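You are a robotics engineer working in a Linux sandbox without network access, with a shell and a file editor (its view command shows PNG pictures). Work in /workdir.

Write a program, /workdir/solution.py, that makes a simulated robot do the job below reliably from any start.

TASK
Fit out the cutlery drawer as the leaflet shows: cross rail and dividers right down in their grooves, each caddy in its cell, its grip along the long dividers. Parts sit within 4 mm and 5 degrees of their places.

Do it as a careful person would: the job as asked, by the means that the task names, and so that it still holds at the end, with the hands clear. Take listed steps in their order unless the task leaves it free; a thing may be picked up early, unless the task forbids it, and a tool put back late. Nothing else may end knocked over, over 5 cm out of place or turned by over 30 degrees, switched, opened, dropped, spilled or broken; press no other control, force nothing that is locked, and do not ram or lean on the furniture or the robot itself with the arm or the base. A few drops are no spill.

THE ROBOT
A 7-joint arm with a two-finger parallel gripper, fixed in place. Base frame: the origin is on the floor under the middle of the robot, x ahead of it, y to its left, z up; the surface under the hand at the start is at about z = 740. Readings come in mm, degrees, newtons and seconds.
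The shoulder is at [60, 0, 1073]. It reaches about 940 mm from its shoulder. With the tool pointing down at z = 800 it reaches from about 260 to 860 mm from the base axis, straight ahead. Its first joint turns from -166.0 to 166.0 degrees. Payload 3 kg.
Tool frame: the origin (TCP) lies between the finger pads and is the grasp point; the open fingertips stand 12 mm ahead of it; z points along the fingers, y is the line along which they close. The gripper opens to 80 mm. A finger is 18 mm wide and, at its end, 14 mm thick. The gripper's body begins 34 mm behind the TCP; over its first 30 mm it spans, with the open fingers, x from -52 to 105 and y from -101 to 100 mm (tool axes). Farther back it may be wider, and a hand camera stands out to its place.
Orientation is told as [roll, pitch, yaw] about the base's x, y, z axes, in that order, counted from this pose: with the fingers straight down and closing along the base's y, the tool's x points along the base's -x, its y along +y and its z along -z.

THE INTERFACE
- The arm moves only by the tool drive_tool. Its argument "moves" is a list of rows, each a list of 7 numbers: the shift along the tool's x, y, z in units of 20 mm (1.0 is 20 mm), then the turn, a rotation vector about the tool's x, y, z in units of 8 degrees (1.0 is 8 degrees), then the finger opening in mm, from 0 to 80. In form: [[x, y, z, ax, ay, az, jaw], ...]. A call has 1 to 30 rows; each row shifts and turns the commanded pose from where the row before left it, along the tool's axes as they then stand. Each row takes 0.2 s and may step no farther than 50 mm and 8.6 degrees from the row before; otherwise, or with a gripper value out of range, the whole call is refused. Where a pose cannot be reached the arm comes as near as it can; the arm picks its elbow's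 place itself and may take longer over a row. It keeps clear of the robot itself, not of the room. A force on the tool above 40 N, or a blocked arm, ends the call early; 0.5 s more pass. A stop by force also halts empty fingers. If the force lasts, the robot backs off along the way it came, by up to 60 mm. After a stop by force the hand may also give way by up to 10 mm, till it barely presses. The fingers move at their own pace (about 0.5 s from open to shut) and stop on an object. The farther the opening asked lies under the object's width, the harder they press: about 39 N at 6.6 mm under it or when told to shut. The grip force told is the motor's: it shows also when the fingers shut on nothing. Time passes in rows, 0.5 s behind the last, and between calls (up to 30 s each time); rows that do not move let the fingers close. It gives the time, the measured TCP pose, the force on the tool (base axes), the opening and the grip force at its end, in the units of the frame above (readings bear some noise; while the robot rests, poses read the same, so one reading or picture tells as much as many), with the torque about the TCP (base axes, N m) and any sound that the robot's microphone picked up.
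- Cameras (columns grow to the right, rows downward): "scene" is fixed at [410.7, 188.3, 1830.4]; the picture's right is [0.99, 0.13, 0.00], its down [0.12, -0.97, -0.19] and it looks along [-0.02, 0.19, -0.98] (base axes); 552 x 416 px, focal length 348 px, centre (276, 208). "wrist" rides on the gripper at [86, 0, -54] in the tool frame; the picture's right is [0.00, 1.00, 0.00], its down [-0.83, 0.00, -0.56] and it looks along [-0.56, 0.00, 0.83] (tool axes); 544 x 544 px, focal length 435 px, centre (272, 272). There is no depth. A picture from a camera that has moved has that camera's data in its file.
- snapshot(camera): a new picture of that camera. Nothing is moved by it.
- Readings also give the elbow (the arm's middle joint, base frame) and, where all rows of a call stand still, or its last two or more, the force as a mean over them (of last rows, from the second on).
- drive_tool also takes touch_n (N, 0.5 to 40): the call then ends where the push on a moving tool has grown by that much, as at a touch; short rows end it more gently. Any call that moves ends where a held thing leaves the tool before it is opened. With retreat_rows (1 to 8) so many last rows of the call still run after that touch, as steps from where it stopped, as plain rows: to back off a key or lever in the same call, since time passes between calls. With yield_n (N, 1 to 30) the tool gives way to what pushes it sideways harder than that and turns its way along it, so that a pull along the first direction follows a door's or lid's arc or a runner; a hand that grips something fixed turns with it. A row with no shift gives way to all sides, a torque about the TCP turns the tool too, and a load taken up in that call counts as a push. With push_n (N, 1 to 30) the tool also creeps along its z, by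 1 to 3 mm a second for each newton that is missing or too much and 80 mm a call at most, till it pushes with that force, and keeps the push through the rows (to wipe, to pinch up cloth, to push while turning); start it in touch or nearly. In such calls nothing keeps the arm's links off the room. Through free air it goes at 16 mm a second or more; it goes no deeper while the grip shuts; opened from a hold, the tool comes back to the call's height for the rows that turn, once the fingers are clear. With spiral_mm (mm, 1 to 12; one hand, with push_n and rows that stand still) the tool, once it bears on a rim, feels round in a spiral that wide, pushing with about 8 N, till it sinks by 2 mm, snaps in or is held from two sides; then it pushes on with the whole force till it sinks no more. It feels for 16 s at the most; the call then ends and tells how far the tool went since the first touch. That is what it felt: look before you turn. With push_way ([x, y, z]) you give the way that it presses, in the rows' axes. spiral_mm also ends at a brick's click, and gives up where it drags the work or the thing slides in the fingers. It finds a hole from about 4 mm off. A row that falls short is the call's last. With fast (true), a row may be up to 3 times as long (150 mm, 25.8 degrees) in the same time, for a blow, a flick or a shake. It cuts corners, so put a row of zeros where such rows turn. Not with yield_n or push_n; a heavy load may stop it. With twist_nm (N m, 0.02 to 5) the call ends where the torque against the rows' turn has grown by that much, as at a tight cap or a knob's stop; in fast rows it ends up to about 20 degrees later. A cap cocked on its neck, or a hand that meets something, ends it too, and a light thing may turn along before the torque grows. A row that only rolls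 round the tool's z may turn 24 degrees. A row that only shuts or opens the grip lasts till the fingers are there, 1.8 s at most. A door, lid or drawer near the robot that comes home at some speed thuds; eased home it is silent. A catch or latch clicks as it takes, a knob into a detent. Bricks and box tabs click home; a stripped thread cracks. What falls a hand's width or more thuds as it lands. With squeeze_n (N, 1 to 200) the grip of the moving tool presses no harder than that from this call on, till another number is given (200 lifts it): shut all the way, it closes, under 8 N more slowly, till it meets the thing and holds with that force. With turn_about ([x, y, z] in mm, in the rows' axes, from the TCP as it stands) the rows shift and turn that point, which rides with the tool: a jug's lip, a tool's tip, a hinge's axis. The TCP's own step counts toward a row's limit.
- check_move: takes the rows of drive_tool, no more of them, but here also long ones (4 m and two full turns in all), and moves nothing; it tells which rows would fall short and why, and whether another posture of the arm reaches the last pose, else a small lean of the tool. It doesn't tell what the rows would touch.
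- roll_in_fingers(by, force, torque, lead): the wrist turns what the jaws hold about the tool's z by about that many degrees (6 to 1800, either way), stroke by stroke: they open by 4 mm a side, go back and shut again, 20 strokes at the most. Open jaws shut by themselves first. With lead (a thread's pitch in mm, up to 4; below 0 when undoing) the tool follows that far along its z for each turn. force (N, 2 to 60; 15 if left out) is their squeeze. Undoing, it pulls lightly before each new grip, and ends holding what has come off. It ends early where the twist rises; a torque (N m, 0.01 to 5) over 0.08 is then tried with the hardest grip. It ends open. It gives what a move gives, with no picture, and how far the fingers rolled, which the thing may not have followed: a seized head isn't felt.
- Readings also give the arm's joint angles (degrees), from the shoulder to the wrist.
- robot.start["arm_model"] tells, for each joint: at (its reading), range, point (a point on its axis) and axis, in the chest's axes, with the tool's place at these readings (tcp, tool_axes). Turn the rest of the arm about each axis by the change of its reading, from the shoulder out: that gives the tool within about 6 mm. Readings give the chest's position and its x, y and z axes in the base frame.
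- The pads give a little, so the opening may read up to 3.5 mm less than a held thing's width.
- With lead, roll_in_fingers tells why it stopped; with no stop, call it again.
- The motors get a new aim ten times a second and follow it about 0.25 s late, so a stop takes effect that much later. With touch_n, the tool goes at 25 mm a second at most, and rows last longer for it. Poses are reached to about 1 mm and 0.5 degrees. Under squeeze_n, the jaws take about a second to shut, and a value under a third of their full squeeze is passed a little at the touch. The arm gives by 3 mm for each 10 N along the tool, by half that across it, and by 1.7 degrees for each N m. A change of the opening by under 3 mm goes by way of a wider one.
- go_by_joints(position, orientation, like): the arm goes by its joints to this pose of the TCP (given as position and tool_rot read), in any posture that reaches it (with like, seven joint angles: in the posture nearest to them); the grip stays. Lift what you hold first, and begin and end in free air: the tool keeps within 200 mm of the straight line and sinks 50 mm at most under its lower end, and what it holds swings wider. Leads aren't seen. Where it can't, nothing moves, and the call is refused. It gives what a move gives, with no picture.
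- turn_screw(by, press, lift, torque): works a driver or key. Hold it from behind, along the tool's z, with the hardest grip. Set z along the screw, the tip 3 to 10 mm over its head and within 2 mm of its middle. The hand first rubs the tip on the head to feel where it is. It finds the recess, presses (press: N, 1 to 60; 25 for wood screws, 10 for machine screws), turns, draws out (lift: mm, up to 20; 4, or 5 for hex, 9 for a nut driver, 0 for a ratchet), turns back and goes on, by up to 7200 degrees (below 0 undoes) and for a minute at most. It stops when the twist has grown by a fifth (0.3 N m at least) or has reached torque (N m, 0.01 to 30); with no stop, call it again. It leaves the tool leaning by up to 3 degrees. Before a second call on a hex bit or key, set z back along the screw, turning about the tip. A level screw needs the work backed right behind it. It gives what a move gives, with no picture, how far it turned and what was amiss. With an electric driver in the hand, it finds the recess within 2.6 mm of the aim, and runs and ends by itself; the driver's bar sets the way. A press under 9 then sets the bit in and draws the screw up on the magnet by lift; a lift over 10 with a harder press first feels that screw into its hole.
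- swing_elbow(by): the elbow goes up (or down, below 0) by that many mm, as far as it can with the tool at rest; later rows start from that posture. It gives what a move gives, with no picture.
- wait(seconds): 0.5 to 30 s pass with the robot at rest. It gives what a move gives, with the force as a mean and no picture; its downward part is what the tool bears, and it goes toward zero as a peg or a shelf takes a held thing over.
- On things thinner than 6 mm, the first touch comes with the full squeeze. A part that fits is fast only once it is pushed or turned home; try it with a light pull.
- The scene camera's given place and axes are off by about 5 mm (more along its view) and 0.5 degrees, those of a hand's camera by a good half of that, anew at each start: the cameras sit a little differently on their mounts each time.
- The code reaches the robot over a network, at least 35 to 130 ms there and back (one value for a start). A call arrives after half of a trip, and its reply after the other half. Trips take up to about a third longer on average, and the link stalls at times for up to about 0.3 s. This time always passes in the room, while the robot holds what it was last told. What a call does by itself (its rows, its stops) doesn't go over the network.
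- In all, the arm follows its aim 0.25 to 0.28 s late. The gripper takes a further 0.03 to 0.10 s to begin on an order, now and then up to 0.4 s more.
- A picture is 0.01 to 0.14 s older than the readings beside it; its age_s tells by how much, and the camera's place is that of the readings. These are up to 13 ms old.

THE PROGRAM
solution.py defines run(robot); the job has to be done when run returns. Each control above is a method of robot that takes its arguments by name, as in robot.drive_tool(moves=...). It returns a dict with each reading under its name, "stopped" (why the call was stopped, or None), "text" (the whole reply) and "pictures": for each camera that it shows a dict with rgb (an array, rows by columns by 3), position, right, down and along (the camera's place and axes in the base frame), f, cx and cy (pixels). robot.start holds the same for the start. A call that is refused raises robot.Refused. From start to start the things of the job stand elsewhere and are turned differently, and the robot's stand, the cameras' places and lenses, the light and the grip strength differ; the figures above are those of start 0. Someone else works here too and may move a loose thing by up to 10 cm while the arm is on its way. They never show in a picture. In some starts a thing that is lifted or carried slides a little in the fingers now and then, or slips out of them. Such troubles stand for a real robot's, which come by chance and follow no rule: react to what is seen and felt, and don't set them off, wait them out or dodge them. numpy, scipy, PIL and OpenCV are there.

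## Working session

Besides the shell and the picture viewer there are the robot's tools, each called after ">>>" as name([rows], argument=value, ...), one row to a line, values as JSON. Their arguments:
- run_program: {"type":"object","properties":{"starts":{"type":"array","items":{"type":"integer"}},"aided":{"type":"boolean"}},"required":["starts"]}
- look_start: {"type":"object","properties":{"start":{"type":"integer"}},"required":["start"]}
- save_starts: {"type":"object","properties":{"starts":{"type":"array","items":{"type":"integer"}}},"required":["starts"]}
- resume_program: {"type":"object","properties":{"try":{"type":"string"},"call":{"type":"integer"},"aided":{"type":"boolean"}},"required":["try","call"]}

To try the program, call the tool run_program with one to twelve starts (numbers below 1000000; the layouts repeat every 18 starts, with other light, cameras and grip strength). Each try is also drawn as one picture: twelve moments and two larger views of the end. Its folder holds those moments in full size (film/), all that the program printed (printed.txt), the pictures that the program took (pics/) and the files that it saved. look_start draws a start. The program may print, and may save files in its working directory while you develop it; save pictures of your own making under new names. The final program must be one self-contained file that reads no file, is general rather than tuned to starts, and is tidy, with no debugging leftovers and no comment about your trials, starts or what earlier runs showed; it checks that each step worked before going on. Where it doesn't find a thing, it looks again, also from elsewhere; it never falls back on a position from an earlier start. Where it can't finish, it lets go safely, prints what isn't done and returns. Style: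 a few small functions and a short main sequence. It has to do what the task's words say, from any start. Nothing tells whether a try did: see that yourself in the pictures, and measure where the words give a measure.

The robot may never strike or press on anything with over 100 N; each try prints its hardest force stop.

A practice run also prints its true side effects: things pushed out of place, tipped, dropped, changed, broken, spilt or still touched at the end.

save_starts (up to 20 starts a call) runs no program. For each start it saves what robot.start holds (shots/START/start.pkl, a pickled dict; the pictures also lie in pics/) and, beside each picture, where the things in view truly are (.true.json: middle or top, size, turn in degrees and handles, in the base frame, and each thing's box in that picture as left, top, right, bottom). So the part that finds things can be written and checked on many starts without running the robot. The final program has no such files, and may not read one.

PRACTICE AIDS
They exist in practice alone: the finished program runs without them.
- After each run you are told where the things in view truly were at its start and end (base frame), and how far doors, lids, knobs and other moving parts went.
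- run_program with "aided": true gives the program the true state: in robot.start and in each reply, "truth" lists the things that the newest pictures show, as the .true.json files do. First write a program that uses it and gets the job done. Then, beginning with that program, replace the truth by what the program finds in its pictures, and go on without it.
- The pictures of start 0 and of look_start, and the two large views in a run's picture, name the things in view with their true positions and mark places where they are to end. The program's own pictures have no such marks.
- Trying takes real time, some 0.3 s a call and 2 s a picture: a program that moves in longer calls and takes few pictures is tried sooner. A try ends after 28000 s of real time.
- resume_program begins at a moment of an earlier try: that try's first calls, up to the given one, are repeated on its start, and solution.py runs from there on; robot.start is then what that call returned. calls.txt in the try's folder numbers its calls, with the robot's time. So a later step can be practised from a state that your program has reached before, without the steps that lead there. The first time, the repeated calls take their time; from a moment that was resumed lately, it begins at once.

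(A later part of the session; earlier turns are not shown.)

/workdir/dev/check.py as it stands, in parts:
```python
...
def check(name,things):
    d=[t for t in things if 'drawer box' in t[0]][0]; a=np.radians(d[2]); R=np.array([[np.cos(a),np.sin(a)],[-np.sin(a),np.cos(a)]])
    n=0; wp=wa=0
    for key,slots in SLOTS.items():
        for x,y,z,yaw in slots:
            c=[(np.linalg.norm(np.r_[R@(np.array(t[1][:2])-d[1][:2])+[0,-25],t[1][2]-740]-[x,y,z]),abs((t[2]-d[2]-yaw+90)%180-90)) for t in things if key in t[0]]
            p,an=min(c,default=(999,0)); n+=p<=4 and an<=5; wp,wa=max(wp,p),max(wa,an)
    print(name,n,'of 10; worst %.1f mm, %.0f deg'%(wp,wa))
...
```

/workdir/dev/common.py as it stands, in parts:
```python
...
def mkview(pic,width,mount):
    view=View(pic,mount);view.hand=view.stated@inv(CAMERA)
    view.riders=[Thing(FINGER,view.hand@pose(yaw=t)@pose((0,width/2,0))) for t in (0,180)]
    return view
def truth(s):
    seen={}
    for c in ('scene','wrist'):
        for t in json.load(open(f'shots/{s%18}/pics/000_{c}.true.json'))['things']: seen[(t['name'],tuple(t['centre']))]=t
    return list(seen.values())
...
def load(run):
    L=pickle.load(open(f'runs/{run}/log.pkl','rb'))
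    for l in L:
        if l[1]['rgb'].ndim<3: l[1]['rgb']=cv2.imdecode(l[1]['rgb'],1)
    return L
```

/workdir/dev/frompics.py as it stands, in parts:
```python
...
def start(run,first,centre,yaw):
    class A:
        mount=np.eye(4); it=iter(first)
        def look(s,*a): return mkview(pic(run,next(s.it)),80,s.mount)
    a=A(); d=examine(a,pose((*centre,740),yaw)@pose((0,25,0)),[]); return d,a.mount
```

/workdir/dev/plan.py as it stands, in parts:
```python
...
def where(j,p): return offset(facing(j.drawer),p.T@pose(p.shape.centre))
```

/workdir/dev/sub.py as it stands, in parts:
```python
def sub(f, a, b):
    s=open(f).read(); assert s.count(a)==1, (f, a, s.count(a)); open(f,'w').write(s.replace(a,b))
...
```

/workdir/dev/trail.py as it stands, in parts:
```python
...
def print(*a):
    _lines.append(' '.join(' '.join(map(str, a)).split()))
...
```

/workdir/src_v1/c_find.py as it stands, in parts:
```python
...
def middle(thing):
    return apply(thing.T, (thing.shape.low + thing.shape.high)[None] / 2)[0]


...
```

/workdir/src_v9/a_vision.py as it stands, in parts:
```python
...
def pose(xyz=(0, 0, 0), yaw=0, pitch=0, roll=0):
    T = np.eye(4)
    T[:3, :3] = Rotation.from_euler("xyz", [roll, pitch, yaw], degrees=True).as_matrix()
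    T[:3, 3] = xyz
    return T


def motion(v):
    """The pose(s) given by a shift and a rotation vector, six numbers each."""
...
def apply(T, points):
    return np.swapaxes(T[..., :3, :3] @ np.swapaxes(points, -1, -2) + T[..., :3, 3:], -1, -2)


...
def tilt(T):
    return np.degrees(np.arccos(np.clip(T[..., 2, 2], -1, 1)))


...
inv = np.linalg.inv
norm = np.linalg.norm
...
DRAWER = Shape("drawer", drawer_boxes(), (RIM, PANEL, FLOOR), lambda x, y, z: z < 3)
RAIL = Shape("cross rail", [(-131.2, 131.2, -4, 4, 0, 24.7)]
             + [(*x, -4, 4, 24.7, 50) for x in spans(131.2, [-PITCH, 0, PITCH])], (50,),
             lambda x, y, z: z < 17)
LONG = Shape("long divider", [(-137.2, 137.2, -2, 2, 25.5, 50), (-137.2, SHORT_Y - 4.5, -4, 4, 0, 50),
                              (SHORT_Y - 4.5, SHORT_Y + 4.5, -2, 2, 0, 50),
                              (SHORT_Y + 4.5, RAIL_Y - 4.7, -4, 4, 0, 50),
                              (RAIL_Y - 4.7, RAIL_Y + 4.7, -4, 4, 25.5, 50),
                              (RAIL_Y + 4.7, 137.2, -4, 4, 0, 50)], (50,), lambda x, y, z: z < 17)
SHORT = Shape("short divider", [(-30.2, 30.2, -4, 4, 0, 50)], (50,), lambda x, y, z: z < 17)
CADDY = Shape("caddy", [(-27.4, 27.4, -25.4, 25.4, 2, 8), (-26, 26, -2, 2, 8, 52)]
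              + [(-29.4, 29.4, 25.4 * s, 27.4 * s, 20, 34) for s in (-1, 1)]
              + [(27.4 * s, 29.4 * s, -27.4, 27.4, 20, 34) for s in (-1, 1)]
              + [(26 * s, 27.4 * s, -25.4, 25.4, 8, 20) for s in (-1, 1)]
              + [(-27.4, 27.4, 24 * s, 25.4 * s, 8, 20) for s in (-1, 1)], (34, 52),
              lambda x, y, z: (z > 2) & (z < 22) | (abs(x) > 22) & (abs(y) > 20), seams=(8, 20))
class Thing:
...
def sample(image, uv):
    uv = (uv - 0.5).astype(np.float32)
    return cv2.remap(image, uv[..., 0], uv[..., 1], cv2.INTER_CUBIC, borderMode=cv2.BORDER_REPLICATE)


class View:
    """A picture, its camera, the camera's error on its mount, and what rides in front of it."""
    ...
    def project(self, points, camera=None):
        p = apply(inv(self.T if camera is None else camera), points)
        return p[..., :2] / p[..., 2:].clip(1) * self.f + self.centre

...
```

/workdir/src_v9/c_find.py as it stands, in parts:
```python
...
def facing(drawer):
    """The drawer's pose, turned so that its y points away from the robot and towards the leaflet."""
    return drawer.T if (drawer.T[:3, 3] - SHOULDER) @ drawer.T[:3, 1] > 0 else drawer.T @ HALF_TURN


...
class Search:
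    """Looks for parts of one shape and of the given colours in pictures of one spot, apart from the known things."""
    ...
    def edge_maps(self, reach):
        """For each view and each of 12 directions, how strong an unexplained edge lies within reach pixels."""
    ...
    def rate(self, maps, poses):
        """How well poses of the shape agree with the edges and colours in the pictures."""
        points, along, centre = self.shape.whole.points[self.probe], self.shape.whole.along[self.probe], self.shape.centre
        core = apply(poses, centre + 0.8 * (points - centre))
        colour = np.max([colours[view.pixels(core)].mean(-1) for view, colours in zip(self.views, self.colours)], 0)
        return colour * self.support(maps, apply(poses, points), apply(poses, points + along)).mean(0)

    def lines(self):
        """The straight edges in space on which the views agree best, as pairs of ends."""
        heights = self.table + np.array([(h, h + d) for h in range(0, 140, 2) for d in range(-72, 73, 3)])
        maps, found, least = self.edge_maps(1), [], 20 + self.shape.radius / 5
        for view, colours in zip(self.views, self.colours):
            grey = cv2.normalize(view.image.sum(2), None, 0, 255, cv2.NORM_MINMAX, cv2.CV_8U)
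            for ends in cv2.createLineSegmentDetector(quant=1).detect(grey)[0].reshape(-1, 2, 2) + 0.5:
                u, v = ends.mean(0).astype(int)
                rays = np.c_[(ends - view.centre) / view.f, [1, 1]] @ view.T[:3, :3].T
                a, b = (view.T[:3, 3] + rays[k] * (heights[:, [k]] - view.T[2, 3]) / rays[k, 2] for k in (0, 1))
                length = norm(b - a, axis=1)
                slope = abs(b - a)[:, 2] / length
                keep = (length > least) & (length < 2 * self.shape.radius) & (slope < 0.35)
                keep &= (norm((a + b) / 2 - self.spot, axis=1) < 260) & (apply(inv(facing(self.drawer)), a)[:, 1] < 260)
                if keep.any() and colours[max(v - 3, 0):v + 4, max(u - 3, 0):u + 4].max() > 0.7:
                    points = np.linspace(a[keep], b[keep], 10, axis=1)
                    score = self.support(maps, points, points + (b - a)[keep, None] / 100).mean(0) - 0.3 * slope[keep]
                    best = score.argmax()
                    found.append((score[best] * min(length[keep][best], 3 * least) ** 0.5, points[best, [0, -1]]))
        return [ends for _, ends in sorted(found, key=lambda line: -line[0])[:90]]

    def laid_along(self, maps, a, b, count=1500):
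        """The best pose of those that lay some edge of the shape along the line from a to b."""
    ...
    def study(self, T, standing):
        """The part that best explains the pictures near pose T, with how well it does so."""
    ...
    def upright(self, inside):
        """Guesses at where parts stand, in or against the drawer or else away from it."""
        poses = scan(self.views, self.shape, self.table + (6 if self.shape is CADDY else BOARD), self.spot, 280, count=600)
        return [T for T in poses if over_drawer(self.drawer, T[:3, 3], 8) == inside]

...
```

View /workdir/runs/048_start98/film.png

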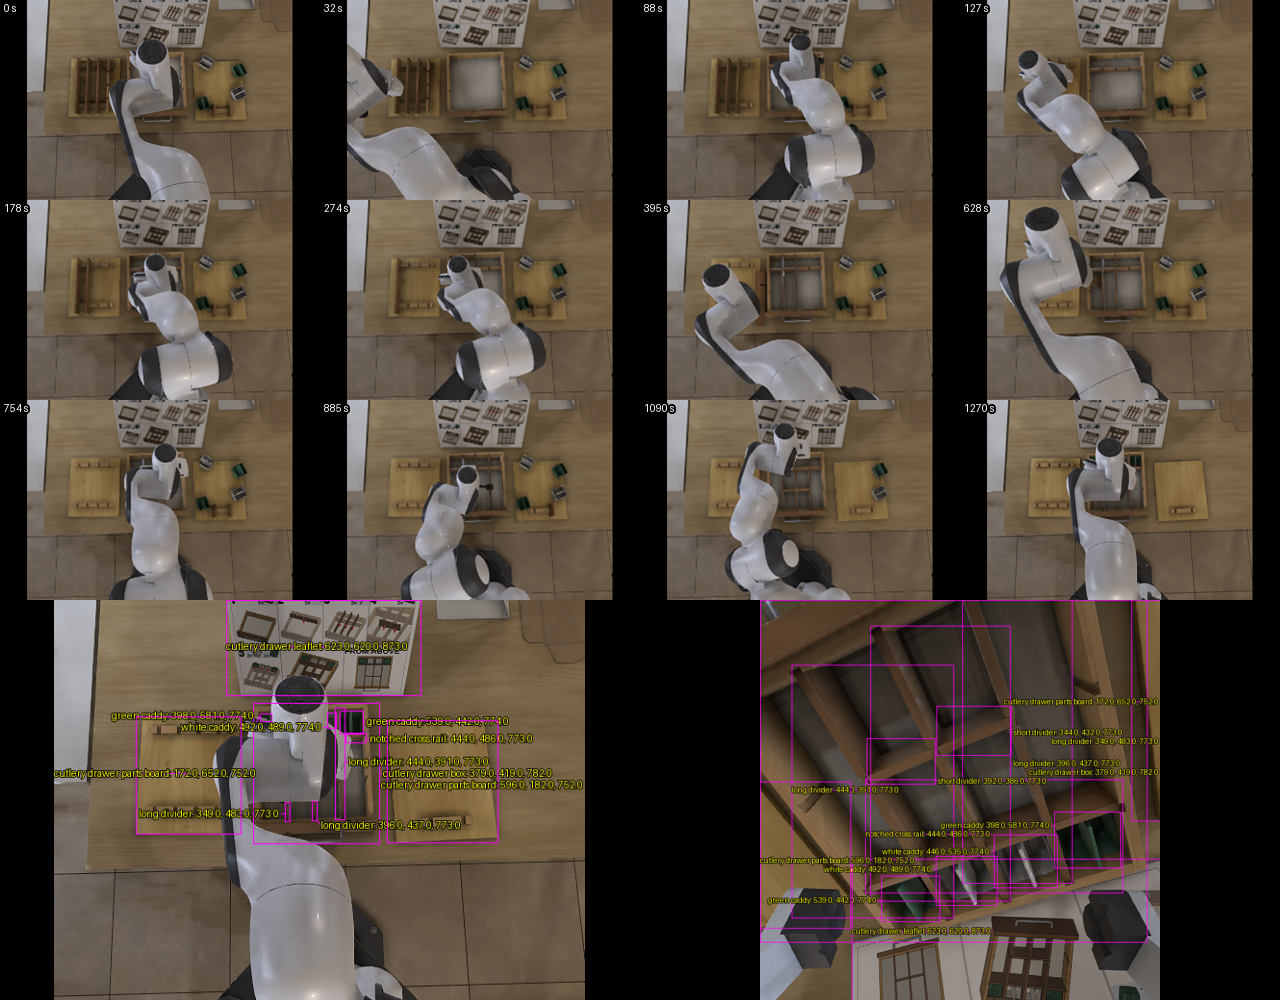

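```bash
cd /workdir; cat > dev/check2.py <<'EOF'
# stdin: one line a try: start, then x y z yaw for drawer, rail, 3 long, 2 short, green, white, white, green
import sys,numpy as np
sys.argv=sys.argv[:1]
src=open('dev/check.py').read().split('if len(sys.argv)')[0]; exec(src)
names=['drawer box','rail','long','long','long','short','short','green','white','white','green']
for l in sys.stdin:
    if not l.strip(): continue
    s,*rest=l.split(';'); v=[[float(x) for x in r.split()] for r in rest]
    check(s,[(n,p[:3],p[3]) for n,p in zip(names,v)])
EOF
python3 dev/check2.py <<'EOF'
95;383 490 782 -42;445 559 773 138;449 465 773 48;352 553 773 48;401 509 773 48;349 501 773 138;398 457 773 138;395 651 774 138;494 564 774 -42;445 608 774 -42;543 519 774 138
96;261 443 782 -44;326 510 773 136;326 415 773 46;232 507 773 46;278 462 773 46;227 456 773 136;274 410 773 136;279 603 774 136;375 512 774 -44;328 559 774 136;422 466 774 -44
97;409 595 782 -46;476 659 773 134;473 565 773 44;381 660 773 44;427 613 773 44;376 609 773 134;421 561 773 133;433 756 774 -47;524 659 774 -46;479 707 774 134;569 611 774 -46
98;379 419 782 -44;444 486 773 136;444 391 773 46;349 483 773 45;396 437 773 46;344 432 773 135;392 386 773 136;398 581 774 135;492 489 774 -45;446 535 774 -45;539 442 774 135
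99;272 514 782 -40;331 586 773 140;338 492 773 50;237 575 773 50;288 533 773 50;237 524 773 140;288 482 773 140;277 675 774 -40;329 635 774 -40;378 592 774 -40;429 549 774 141
100;347 510 782 139;286 439 773 139;280 534 773 -131;380 448 773 -131;330 490 773 -131;381 499 773 140;331 542 773 139;337 347 774 139;238 433 774 139;288 390 774 139;188 477 774 140
101;360 541 782 -43;423 610 773 137;426 515 773 47;328 604 773 47;377 560 773 47;326 552 773 137;375 508 773 138;375 703 774 -43;471 613 774 -42;422 659 774 -42;520 569 774 138
102;388 425 782 -46;455 489 773 134;452 395 773 44;360 490 773 44;406 442 773 44;355 438 773 135;400 391 773 133;413 585 774 -46;503 492 774 135;459 538 774 134;549 442 774 134
103;283 453 782 -45;349 519 773 135;347 424 773 45;254 518 773 45;301 471 773 45;249 466 773 135;295 419 773 134;303 614 774 -45;396 521 774 135;350 568 774 -45;444 474 774 135
104;464 495 782 -46;530 560 773 134;527 465 773 44;435 560 773 44;481 513 773 44;430 509 773 134;475 461 773 134;486 655 774 -46;580 561 774 134;534 609 774 -46;625 513 774 -46
105;368 400 782 -44;433 467 773 136;433 372 773 46;338 464 773 46;386 418 773 46;334 413 773 136;381 366 773 136;387 560 774 -44;481 469 774 136;434 515 774 -44;528 423 774 -44
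106;418 519 782 -40;479 590 773 140;484 496 773 50;384 582 773 50;435 539 773 50;384 530 773 140;433 487 773 139;426 682 774 -40;528 597 774 -40;476 639 774 -40;577 554 774 -40
EOF
head -30 runs/048_start98/calls.txt | cut -c1-200; grep -l -i thud runs/048_start*/calls.txt; cat dev/t_awry.py
```

```text
95 10 of 10; worst 1.3 mm, 0 deg
96 10 of 10; worst 2.1 mm, 0 deg
97 10 of 10; worst 1.9 mm, 1 deg
98 10 of 10; worst 2.1 mm, 1 deg
99 10 of 10; worst 1.9 mm, 1 deg
100 10 of 10; worst 2.1 mm, 1 deg
101 10 of 10; worst 2.2 mm, 1 deg
102 10 of 10; worst 1.9 mm, 1 deg
103 10 of 10; worst 1.2 mm, 1 deg
104 10 of 10; worst 1.6 mm, 0 deg
105 10 of 10; worst 1.6 mm, 0 deg
106 10 of 10; worst 2.7 mm, 1 deg
1 0.1 s snapshot
2 3.8 s drive_tool
3 3.9 s snapshot
4 6.5 s drive_tool
5 6.6 s snapshot
6 10.9 s drive_tool
7 11.1 s snapshot
8 15.0 s drive_tool
9 15.1 s snapshot
10 18.3 s drive_tool
11 18.4 s snapshot
12 21.9 s drive_tool
13 22.0 s snapshot
14 25.4 s drive_tool
15 25.5 s snapshot
16 32.0 s drive_tool
17 32.1 s snapshot
18 35.5 s drive_tool
19 35.6 s snapshot
20 38.5 s drive_tool
21 38.6 s snapshot
22 49.2 s drive_tool
23 50.4 s drive_tool
24 50.5 s snapshot
25 51.8 s drive_tool
26 53.3 s drive_tool
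27 55.3 s drive_tool
28 56.7 s drive_tool
29 56.8 s snapshot
30 58.8 s drive_tool
exec(open('dev/common.py').read())
import multiprocessing as mp, builtins
SH={s.name:s for s in (RAIL,LONG,SHORT,CADDY)}
def print(*a): pass
def one(f):
    c=pickle.load(open(f,'rb')); t0=time.time()
    j=Job.__new__(Job); j.drawer=Thing(DRAWER,c['DT']); j.drawer.redness=c['red']; j.table=c['DT'][2,3]
    j.placed=[Thing(SH[n],T) for n,T in c['placed']]; j.lost=None; j.loose=[]
    vs=[mkview(*p) for p in c['pics']]
    j.view_drawer=lambda:None; j.look_round=lambda *a:vs
    j.survey(SH[c['shape']],c['spot'],c['colours'])
    found=[p for p in j.loose if p.shape.name==c['shape'] and p.colour in c['colours']]
    truth=[t for t in c['truth'] if c['shape']!='caddy' or t['name'].split()[0] in c['colours']]
    def err(p,t):
        P=apply(p.T,p.shape.whole.points); return min(norm(p.middle()-t['centre']),norm((P.min(0)+P.max(0))/2-t['centre']))
    miss=[(np.round(apply(inv(facing(j.drawer)),np.array([t['centre']]))[0]).astype(int).tolist(),t['tilt']) for t in truth if norm((t['centre']-c['spot'])[:2])<200 and not any(err(p,t)<8 for p in found)]
    false=[(np.round(apply(inv(facing(j.drawer)),p.middle()[None])[0]).astype(int).tolist(),int(tilt(p.T)),round(float(p.merit),2)) for p in found if not any(err(p,t)<8 for t in c['truth'])]
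    return f[-7:-4],c['name'],c['shape'][:2],miss,false,time.time()-t0
if __name__=='__main__':
  fs=[f'dev/awry/{int(a):03}.pkl' for a in sys.argv[1:]] or sorted(glob.glob('dev/awry/*'))
  with mp.Pool(2) as P: R=P.map(one,fs,1)
  for r in R:
    if r[3] or r[4] or len(sys.argv)>1: builtins.print(*r[:3],'MISS',r[3],'FALSE',r[4])
  builtins.print(len(R),'missed',sum(len(r[3]) for r in R),'false',sum(len(r[4]) for r in R),'time',np.mean([r[5] for r in R]))
```

```bash
cd /workdir; cat dev/leaf.py | head -30; cat dev/sheet.py; cat dev/common.py; cat dev/sub.py; cat dev/build.sh; cp -r src src_v9b 2>/dev/null; cp solution.py /workdir/dev/solution_v9.py
python3 - <<'EOF'
import glob
from PIL import Image
ims=[]
for r in sorted(glob.glob('runs/048_start*')):
    f=sorted(glob.glob(r+'/pics/*wrist.png'))[-1]
    ims.append(Image.open(f).resize((400,400)))
W=Image.new('RGB',(1600,1200))
for i,im in enumerate(ims): W.paste(im,(400*(i%4),400*(i//4)))
W.save('/tmp/m.png')
EOF
```

```text
exec(open('dev/common.py').read())
import re
best={}
for f in sorted(glob.glob('runs/*/log.pkl')):
    s=int(re.search(r'start(\d+)',f).group(1))%18
    try: L=pickle.load(open(f,'rb'))
    except Exception: continue
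    if len(L)>=6 and len(L[0])>=4: best[s]=f.split('/')[1]
print(sorted(best))
tiles=[]
for s in (2,10):
    st=pickle.load(open(f'shots/{s}/start.pkl','rb')); v=View(st['pictures']['scene'])
    d=[t for t in truth(s) if t['name']=='cutlery drawer box'][0]
    if s==0: print(d)
    k=[k for k in d if 'turn' in k or 'yaw' in k][0]
    D=pose((*d['centre'][:2],740),d[k])@HALF_TURN
    P=D@pose((0,342,133),roll=60)
    u,w=np.meshgrid(np.arange(-300,300,1.),np.arange(260,-240,-1.))
    im=sample(v.rgb,v.project(apply(P,np.dstack([u,w,0*u]))))
    im=np.clip(im*120/im.mean(),0,255).astype('uint8');cv2.putText(im,str(s),(4,16),0,.6,(0,255,255),2);tiles.append(im)
Image.fromarray(np.hstack(tiles)).save('/tmp/a.png')
# usage: sheet.py run cols size  snapshot-call-numbers...
import sys,glob
from PIL import Image,ImageDraw
run,cols,size=sys.argv[1],int(sys.argv[2]),int(sys.argv[3])
calls=[int(l.split()[0]) for l in open(f'runs/{run}/calls.txt') if 'snapshot' in l]
fs=sorted((f for f in glob.glob(f'runs/{run}/pics/*.png') if not f.split('/')[-1].startswith('000_')),key=lambda f:int(f.split('/')[-1].split('_')[0]))
by=dict(zip(calls,fs)); want=[int(a) for a in sys.argv[4:]]
o=Image.new('RGB',(cols*size,size*((len(want)-1)//cols+1)))
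for i,c in enumerate(want):
    im=Image.open(by[c]).convert('RGB').resize((size,size)); ImageDraw.Draw(im).text((3,3),f'{c} {by[c].split("/")[-1]}',fill=(255,255,0)); o.paste(im,(i%cols*size,i//cols*size))
o.save('/tmp/m.png'); print([by[c].split('/')[-1].split('_')[0] for c in want])
import sys,time,pickle,json,glob
src=''.join(open(f).read() for f in sorted(glob.glob('src/*.py')))
exec(compile(src,'solution','exec'))
np.set_printoptions(suppress=True,linewidth=220,precision=1)
def mkview(pic,width,mount):
    view=View(pic,mount);view.hand=view.stated@inv(CAMERA)
    view.riders=[Thing(FINGER,view.hand@pose(yaw=t)@pose((0,width/2,0))) for t in (0,180)]
    return view
def truth(s):
    seen={}
    for c in ('scene','wrist'):
        for t in json.load(open(f'shots/{s%18}/pics/000_{c}.true.json'))['things']: seen[(t['name'],tuple(t['centre']))]=t
    return list(seen.values())
from PIL import Image
def draw(view,things,sc=2):
    im=cv2.resize(np.clip(view.rgb*(120/view.rgb.mean()),0,255).astype(np.uint8),None,fx=sc,fy=sc,interpolation=cv2.INTER_CUBIC)
    for th in things:
        a,uv,n,w=view.trace(th,[t for t in things if t is not th],2)
        p=view.project(apply(th.T,a));e=((p-uv)*n).sum(1)
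        for (u,v),e,w in zip(p,e,w): cv2.circle(im,(int(u*sc),int(v*sc)),1,(0,0,255) if w==0 else (0,255,0) if abs(e)<.9 else (255,0,0),-1)
    return im
def load(run):
    L=pickle.load(open(f'runs/{run}/log.pkl','rb'))
    for l in L:
        if l[1]['rgb'].ndim<3: l[1]['rgb']=cv2.imdecode(l[1]['rgb'],1)
    return L
def sub(f, a, b):
    s=open(f).read(); assert s.count(a)==1, (f, a, s.count(a)); open(f,'w').write(s.replace(a,b))
A,B,C,S,D,E='src/a_vision.py','src/b_arm.py','src/c_find.py','src/c_seat.py','src/d_grips.py','src/e_job.py'
cd /workdir; cat src/*.py $(for f in "$@"; do echo dev/$f.py; done) dev/trail.py > solution.py; python3 -c "import solution"; date
```

View /tmp/m.png

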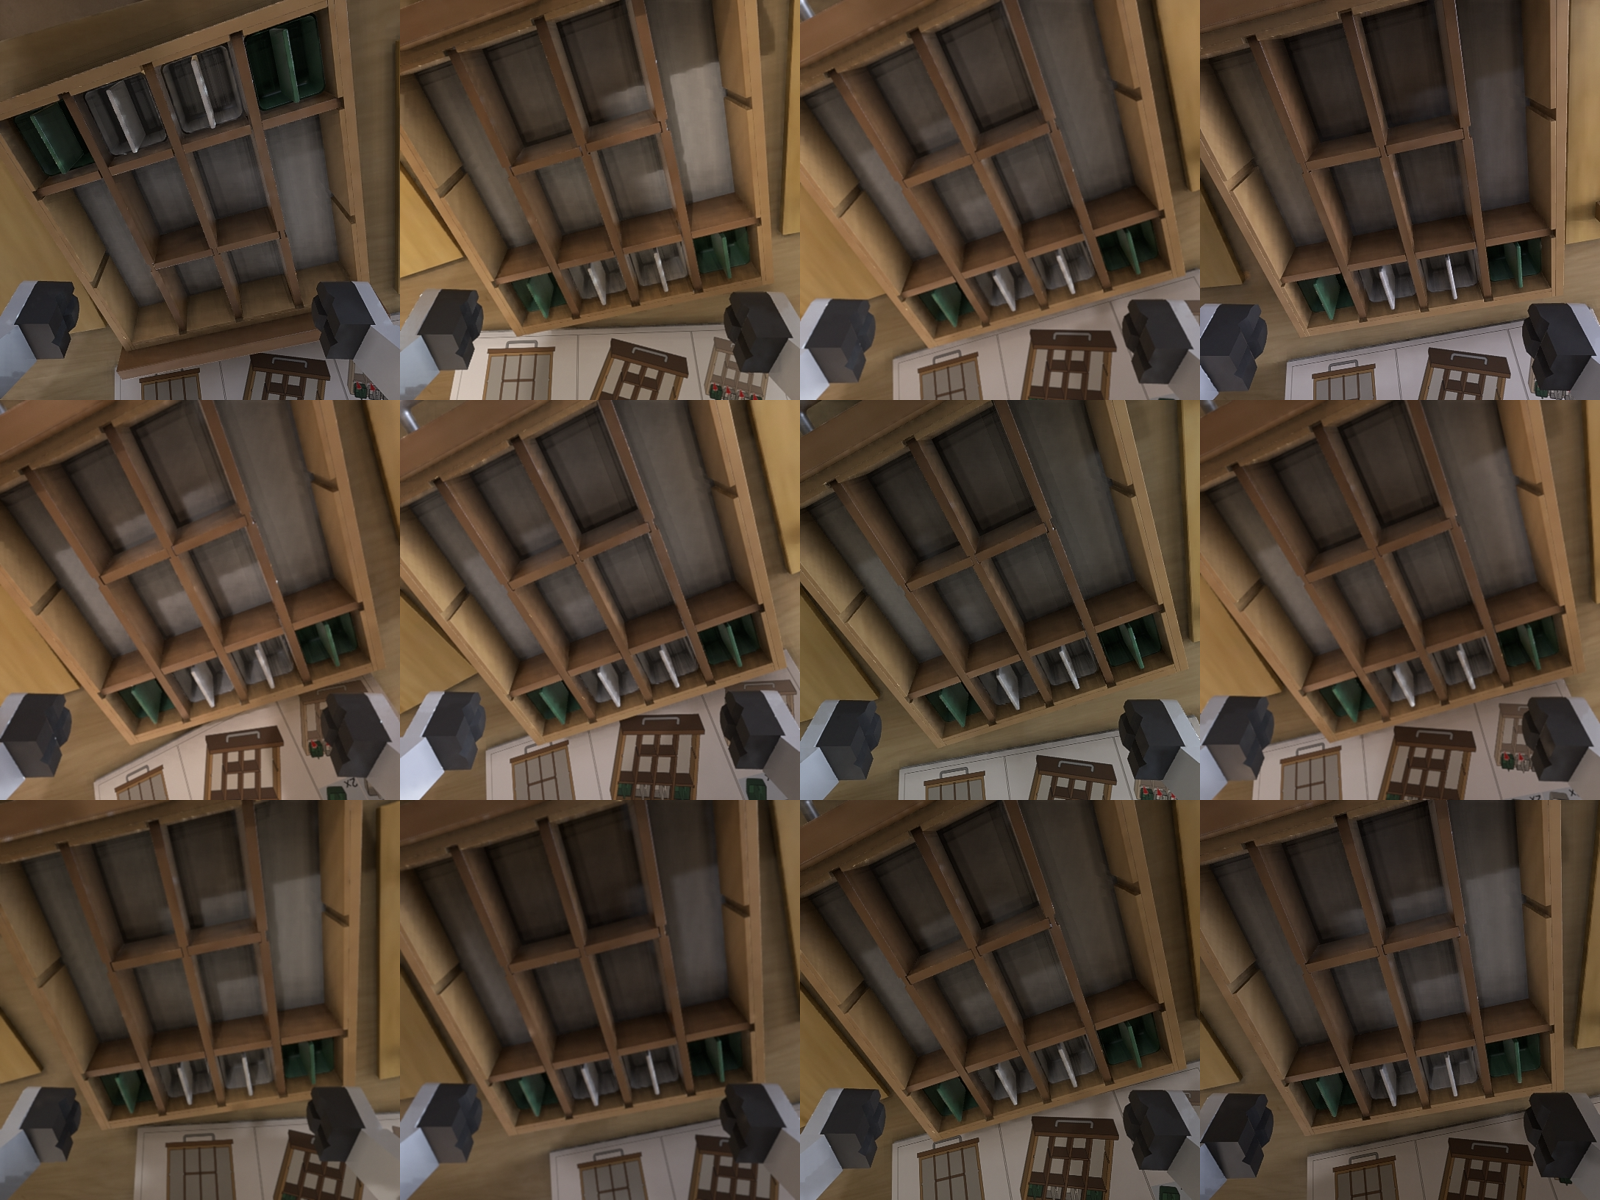

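```bash
cd /workdir; cat > /tmp/leaf_all.py <<'EOF'
exec(open('dev/common.py').read())
tiles=[]
for s in range(18):
    st=pickle.load(open(f'shots/{s}/start.pkl','rb')); v=View(st['pictures']['scene'])
    d=[t for t in truth(s) if t['name']=='cutlery drawer box'][0]
    k=[k for k in d if 'turn' in k or 'yaw' in k][0]
    D=facing(Thing(DRAWER,pose((*d['centre'][:2],740),d[k])@pose((0,25,0))))
    P=D@pose((0,300,133),roll=60)
    u,w=np.meshgrid(np.arange(-260,260,1.4),np.arange(120,-180,-1.4))
    im=sample(v.rgb,v.project(apply(P,np.dstack([u,w,0*u]))))
    im=np.clip(im*130/im.mean(),0,255).astype('uint8');cv2.putText(im,str(s),(4,16),0,.6,(0,255,255),2);tiles.append(im)
tiles+= [tiles[0]*0]*2
Image.fromarray(np.vstack([np.hstack(tiles[i:i+4]) for i in range(0,20,4)])).save('/tmp/a.png')
EOF
python3 /tmp/leaf_all.py
```

```text
(no output)
```

View /tmp/a.png

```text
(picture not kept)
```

```bash
cd /workdir; cat /tmp/caddies; python3 - <<'EOF'
exec(open('dev/sub.py').read())
sub(C,"& (slope < 0.35)","& (slope < (0.75 if self.shape is CADDY else 0.35))")
EOF
time OMP_NUM_THREADS=1 python3 dev/t_awry.py $(cat /tmp/caddies) | grep -v 'MISS \[\] FALSE \[\]'
```

```text
1 2 6 7 8 27 28 34 69 100 102 106 107 108 200 201 202 203 204 205 206 207 208 209 210 211 212 213 214 215 216 217 218 219 220 221 222
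001 019_start1#89 ca MISS [([324, 21, 35], 0)] FALSE []
102 034_start34#69 ca MISS [] FALSE [([159, 193, 112], 116, 0.17)]
202 87:161 ca MISS [] FALSE [([184, 178, 55], 128, 0.28)]
203 90:108 ca MISS [([-101, -71, 70], 110)] FALSE []
206 90:150 ca MISS [([-100, -70, 70], 111)] FALSE []
213 90:191 ca MISS [([-100, -70, 70], 111)] FALSE []
216 90:209 ca MISS [] FALSE [([-813, 111, 30], 62, 0.23)]
221 93:92 ca MISS [([175, -66, 35], 67)] FALSE [([164, -66, 36], 23, 0.28)]
37 missed 5 false 4 time 13.406726057465011
real	4m11.115s
user	7m40.857s
sys	0m2.751s
```

```bash
cd /workdir; cp src_v9/c_find.py src/c_find.py; cat > /tmp/t_tumble.py <<'EOF'
exec(open('dev/common.py').read())
SH={s.name:s for s in (RAIL,LONG,SHORT,CADDY)}
import multiprocessing as mp
def one(n):
    c=pickle.load(open(f'dev/awry/{n:03}.pkl','rb')); out=[]
    d=Thing(DRAWER,c['DT']); d.redness=c['red']
    known=[d]+[Thing(SH[k],c['DT']@T) for k,T in c['placed']]
    vs=[mkview(*p) for p in c['pics']]
    spot=np.r_[c['spot'][:2],775]
    for t in c['truth']:
        if t['tilt']<20 or norm((t['centre']-spot)[:2])>200: continue
        S=Search(vs,CADDY,[t['name'].split()[0]],spot,known)
        maps=S.edge_maps(3); t0=time.time()
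        poses=np.array([*S.upright(True),*[S.laid_along(maps,*e) for e in S.lines()]])
        r=S.rate(maps,poses); o=np.argsort(-r)
        cs=apply(poses,CADDY.centre[None])[:,0]
        dist=norm(cs[o]-t['centre'],axis=1)
        out.append((n,'first',dist[:12].round(),r[o][:12].round(2).tolist(),time.time()-t0))
        # tumble
        t0=time.time()
        rng=np.random.default_rng(0)
        best=[]
        for cen in cs[o[:12]]:
            P=np.tile(np.eye(4),(3000,1,1)); P[:,:3,:3]=Rotation.random(3000,random_state=rng).as_matrix(); P[:,:3,3]=cen+rng.normal(size=(3000,3))*5
            P=P@pose(-CADDY.centre)
            for sp in (1,0.6,0.35):
                rr=S.rate(maps,P); P=P[np.argsort(-rr)[:15]]
                P=np.concatenate([P,np.repeat(P,60,0)@pose(CADDY.centre)@motion(rng.normal(size=(900,6))*np.array([4,4,4,8,8,8])*sp)@pose(-CADDY.centre)])
            rr=S.rate(maps,P); best.append((rr.max(),P[rr.argmax()]))
        tt=time.time()-t0
        m1=S.edge_maps(1)
        res=[]
        for rr,T in best:
            p=S.study(T,False); res.append((round(float(rr),2),round(float(p.quality),2),round(float(p.quality*S.rate(m1,p.T[None])[0]),2),int(tilt(p.T)),int(norm(p.middle()-t['centre']))))
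        out.append((n,'true tilt',t['tilt'],sorted(res,key=lambda r:-r[2])[:6],tt))
    return out
with mp.Pool(2) as P:
    for o in P.map(one,[int(a) for a in sys.argv[1:]],1):
        for l in o: print(*l)
EOF
time OMP_NUM_THREADS=1 python3 /tmp/t_tumble.py 203 206 213 221
```

```text
203 first [200. 207. 211. 211.  10. 172. 205. 171. 153. 211.  12. 166.] [0.48, 0.46, 0.46, 0.45, 0.43, 0.43, 0.42, 0.42, 0.42, 0.41, 0.41, 0.4] 5.326376676559448
203 true tilt 110 [(0.57, 0.39, 0.16, 70, 211), (0.57, 0.4, 0.16, 68, 209), (0.5, 0.39, 0.15, 68, 227), (0.48, 0.46, 0.15, 70, 16), (0.51, 0.44, 0.15, 70, 16), (0.55, 0.34, 0.11, 65, 211)] 1.2214219570159912
206 first [326. 347. 332. 336. 328. 351. 312. 333. 290. 351. 304. 365.] [0.5, 0.49, 0.49, 0.48, 0.48, 0.47, 0.46, 0.46, 0.46, 0.45, 0.45, 0.45] 4.470801115036011
206 true tilt 111 [(0.56, 0.58, 0.17, 121, 344), (0.54, 0.53, 0.16, 126, 332), (0.57, 0.49, 0.16, 121, 351), (0.59, 0.62, 0.16, 130, 354), (0.52, 0.44, 0.16, 53, 314), (0.54, 0.4, 0.16, 61, 335)] 1.0997602939605713
213 first [346. 331. 346. 373. 330. 288. 342. 335. 225. 297. 331. 355.] [0.49, 0.47, 0.45, 0.45, 0.44, 0.44, 0.43, 0.43, 0.43, 0.42, 0.42, 0.42] 5.116193532943726
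213 true tilt 111 [(0.51, 0.67, 0.27, 116, 340), (0.49, 0.53, 0.18, 119, 297), (0.6, 0.51, 0.18, 125, 336), (0.5, 0.49, 0.15, 119, 290), (0.6, 0.5, 0.14, 115, 339), (0.59, 0.49, 0.13, 116, 342)] 1.646345853805542
221 first [ 20.   6.   6.   9.  20.  10.  22.  27.  20. 326. 320. 328.] [0.55, 0.55, 0.53, 0.53, 0.53, 0.42, 0.39, 0.39, 0.36, 0.2, 0.19, 0.18] 1.9147791862487793
221 true tilt 67 [(0.62, 0.64, 0.29, 81, 6), (0.63, 0.66, 0.28, 67, 1), (0.62, 0.65, 0.28, 67, 1), (0.61, 0.66, 0.28, 67, 1), (0.62, 0.63, 0.24, 93, 29), (0.61, 0.51, 0.22, 32, 14)] 1.4059491157531738
real	0m18.175s
user	0m30.043s
sys	0m0.449s
```

```bash
cd /workdir; python3 - <<'EOF'
s=open('/tmp/t_tumble.py').read()
s=s.replace("r=S.rate(maps,poses); o=np.argsort(-r)\n        cs=apply(poses,CADDY.centre[None])[:,0]","cs=apply(poses,CADDY.centre[None])[:,0]\n        r=S.rate(maps,poses)*np.where(apply(inv(facing(d)),cs)[:,1]>200,0.6,1); o=np.argsort(-r)")
s=s.replace("r[o][:12].round(2).tolist()","r[o][:12].round(2).tolist(),apply(inv(facing(d)),cs[o[:12]]).round().astype(int).tolist()")
open('/tmp/t_tumble.py','w').write(s)
EOF
time OMP_NUM_THREADS=1 python3 /tmp/t_tumble.py 203 206 213; python3 - <<'EOF'
import os; os.chdir('/workdir')
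exec(open('dev/common.py').read())
c=pickle.load(open('dev/awry/203.pkl','rb'))
Image.fromarray(np.hstack([np.asarray(p[0]['rgb'],np.uint8) for p in c['pics']])).save('/tmp/a.png')
EOF
```

```text
203 first [200. 207. 211. 211.  10. 172. 205. 171. 153. 211.  12. 166.] [0.48, 0.46, 0.46, 0.45, 0.43, 0.43, 0.42, 0.42, 0.42, 0.41, 0.41, 0.4] [[95, -45, 36], [100, -34, 34], [105, -40, 32], [97, -7, 33], [-94, -78, 67], [39, 24, 37], [100, -93, 31], [37, 23, 30], [33, 2, 54], [-25, -267, 63], [-97, -82, 69], [39, 12, 36]] 4.4626264572143555
203 true tilt 110 [(0.57, 0.39, 0.16, 70, 211), (0.57, 0.4, 0.16, 68, 209), (0.5, 0.39, 0.15, 68, 227), (0.48, 0.46, 0.15, 70, 16), (0.51, 0.44, 0.15, 70, 16), (0.55, 0.34, 0.11, 65, 211)] 1.3478341102600098
206 first [312. 290. 304. 215. 223. 285. 217. 205. 142.  50. 205.  56.] [0.46, 0.46, 0.45, 0.44, 0.43, 0.42, 0.42, 0.41, 0.4, 0.39, 0.39, 0.38] [[55, 199, 98], [28, 188, 102], [50, 193, 97], [99, 2, 31], [99, 22, 33], [-2, 192, 122], [97, 13, 36], [98, -39, 31], [32, -98, 25], [-141, -84, 44], [99, -38, 34], [-142, -79, 33]] 4.971574306488037
206 true tilt 111 [(0.49, 0.45, 0.16, 41, 313), (0.51, 0.4, 0.15, 31, 285), (0.49, 0.41, 0.14, 127, 301), (0.47, 0.43, 0.12, 78, 228), (0.46, 0.42, 0.12, 142, 230), (0.55, 0.31, 0.12, 61, 207)] 1.3709259033203125
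213 first [225. 207. 206.  59.  65.  62.  18. 143. 156. 138. 157. 207.] [0.43, 0.41, 0.41, 0.41, 0.4, 0.4, 0.38, 0.38, 0.37, 0.37, 0.37, 0.37] [[105, 19, 41], [100, -37, 34], [99, -32, 35], [-143, -87, 33], [-148, -85, 28], [-94, -20, 34], [-113, -79, 61], [38, -92, 39], [32, 5, 36], [29, -92, 27], [34, 9, 54], [102, -97, 33]] 4.673789024353027
213 true tilt 111 [(0.55, 0.33, 0.11, 73, 209), (0.42, 0.4, 0.11, 110, 53), (0.47, 0.38, 0.11, 57, 15), (0.45, 0.36, 0.09, 71, 235), (0.46, 0.37, 0.09, 75, 140), (0.47, 0.37, 0.09, 55, 135)] 1.1701335906982422
real	0m17.359s
user	0m24.197s
sys	0m0.377s
```

View /tmp/a.png

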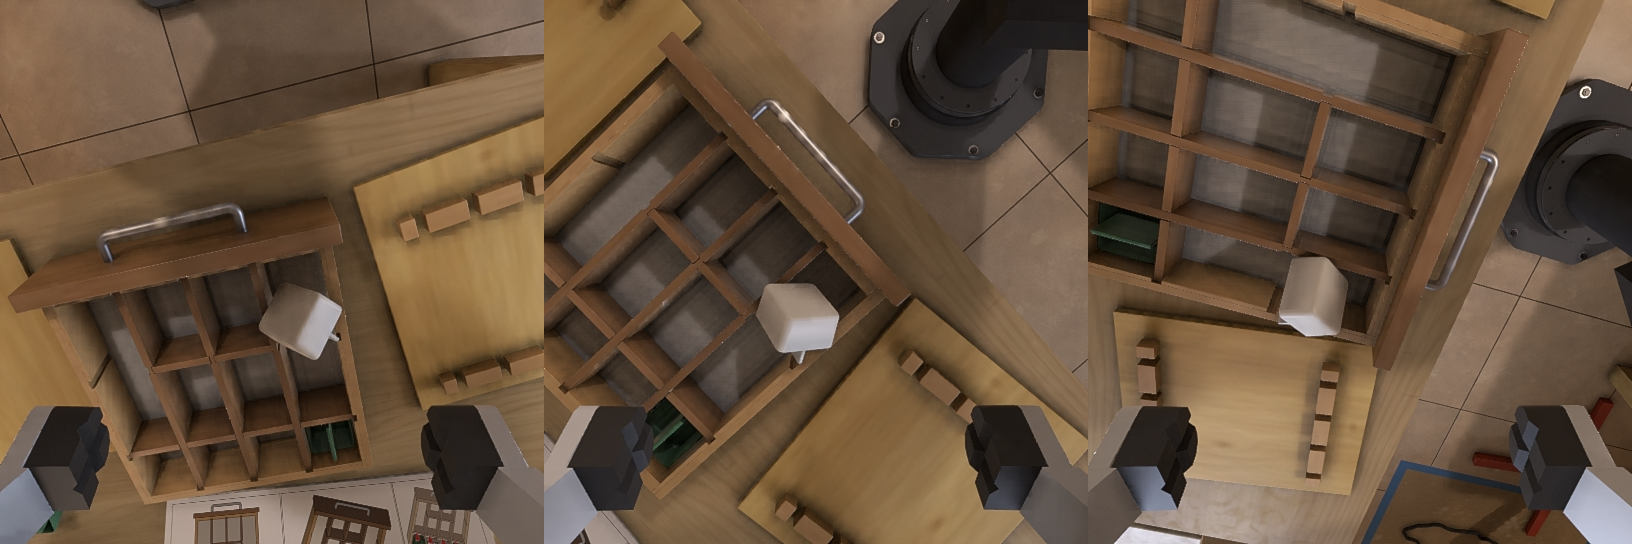

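```bash
cd /workdir; rm -rf src_v9b; diff -r src src_v9 && cat src/*.py | cmp - solution.py && cmp solution.py runs/048_start95/solution.py && echo same
```

```text
same
```

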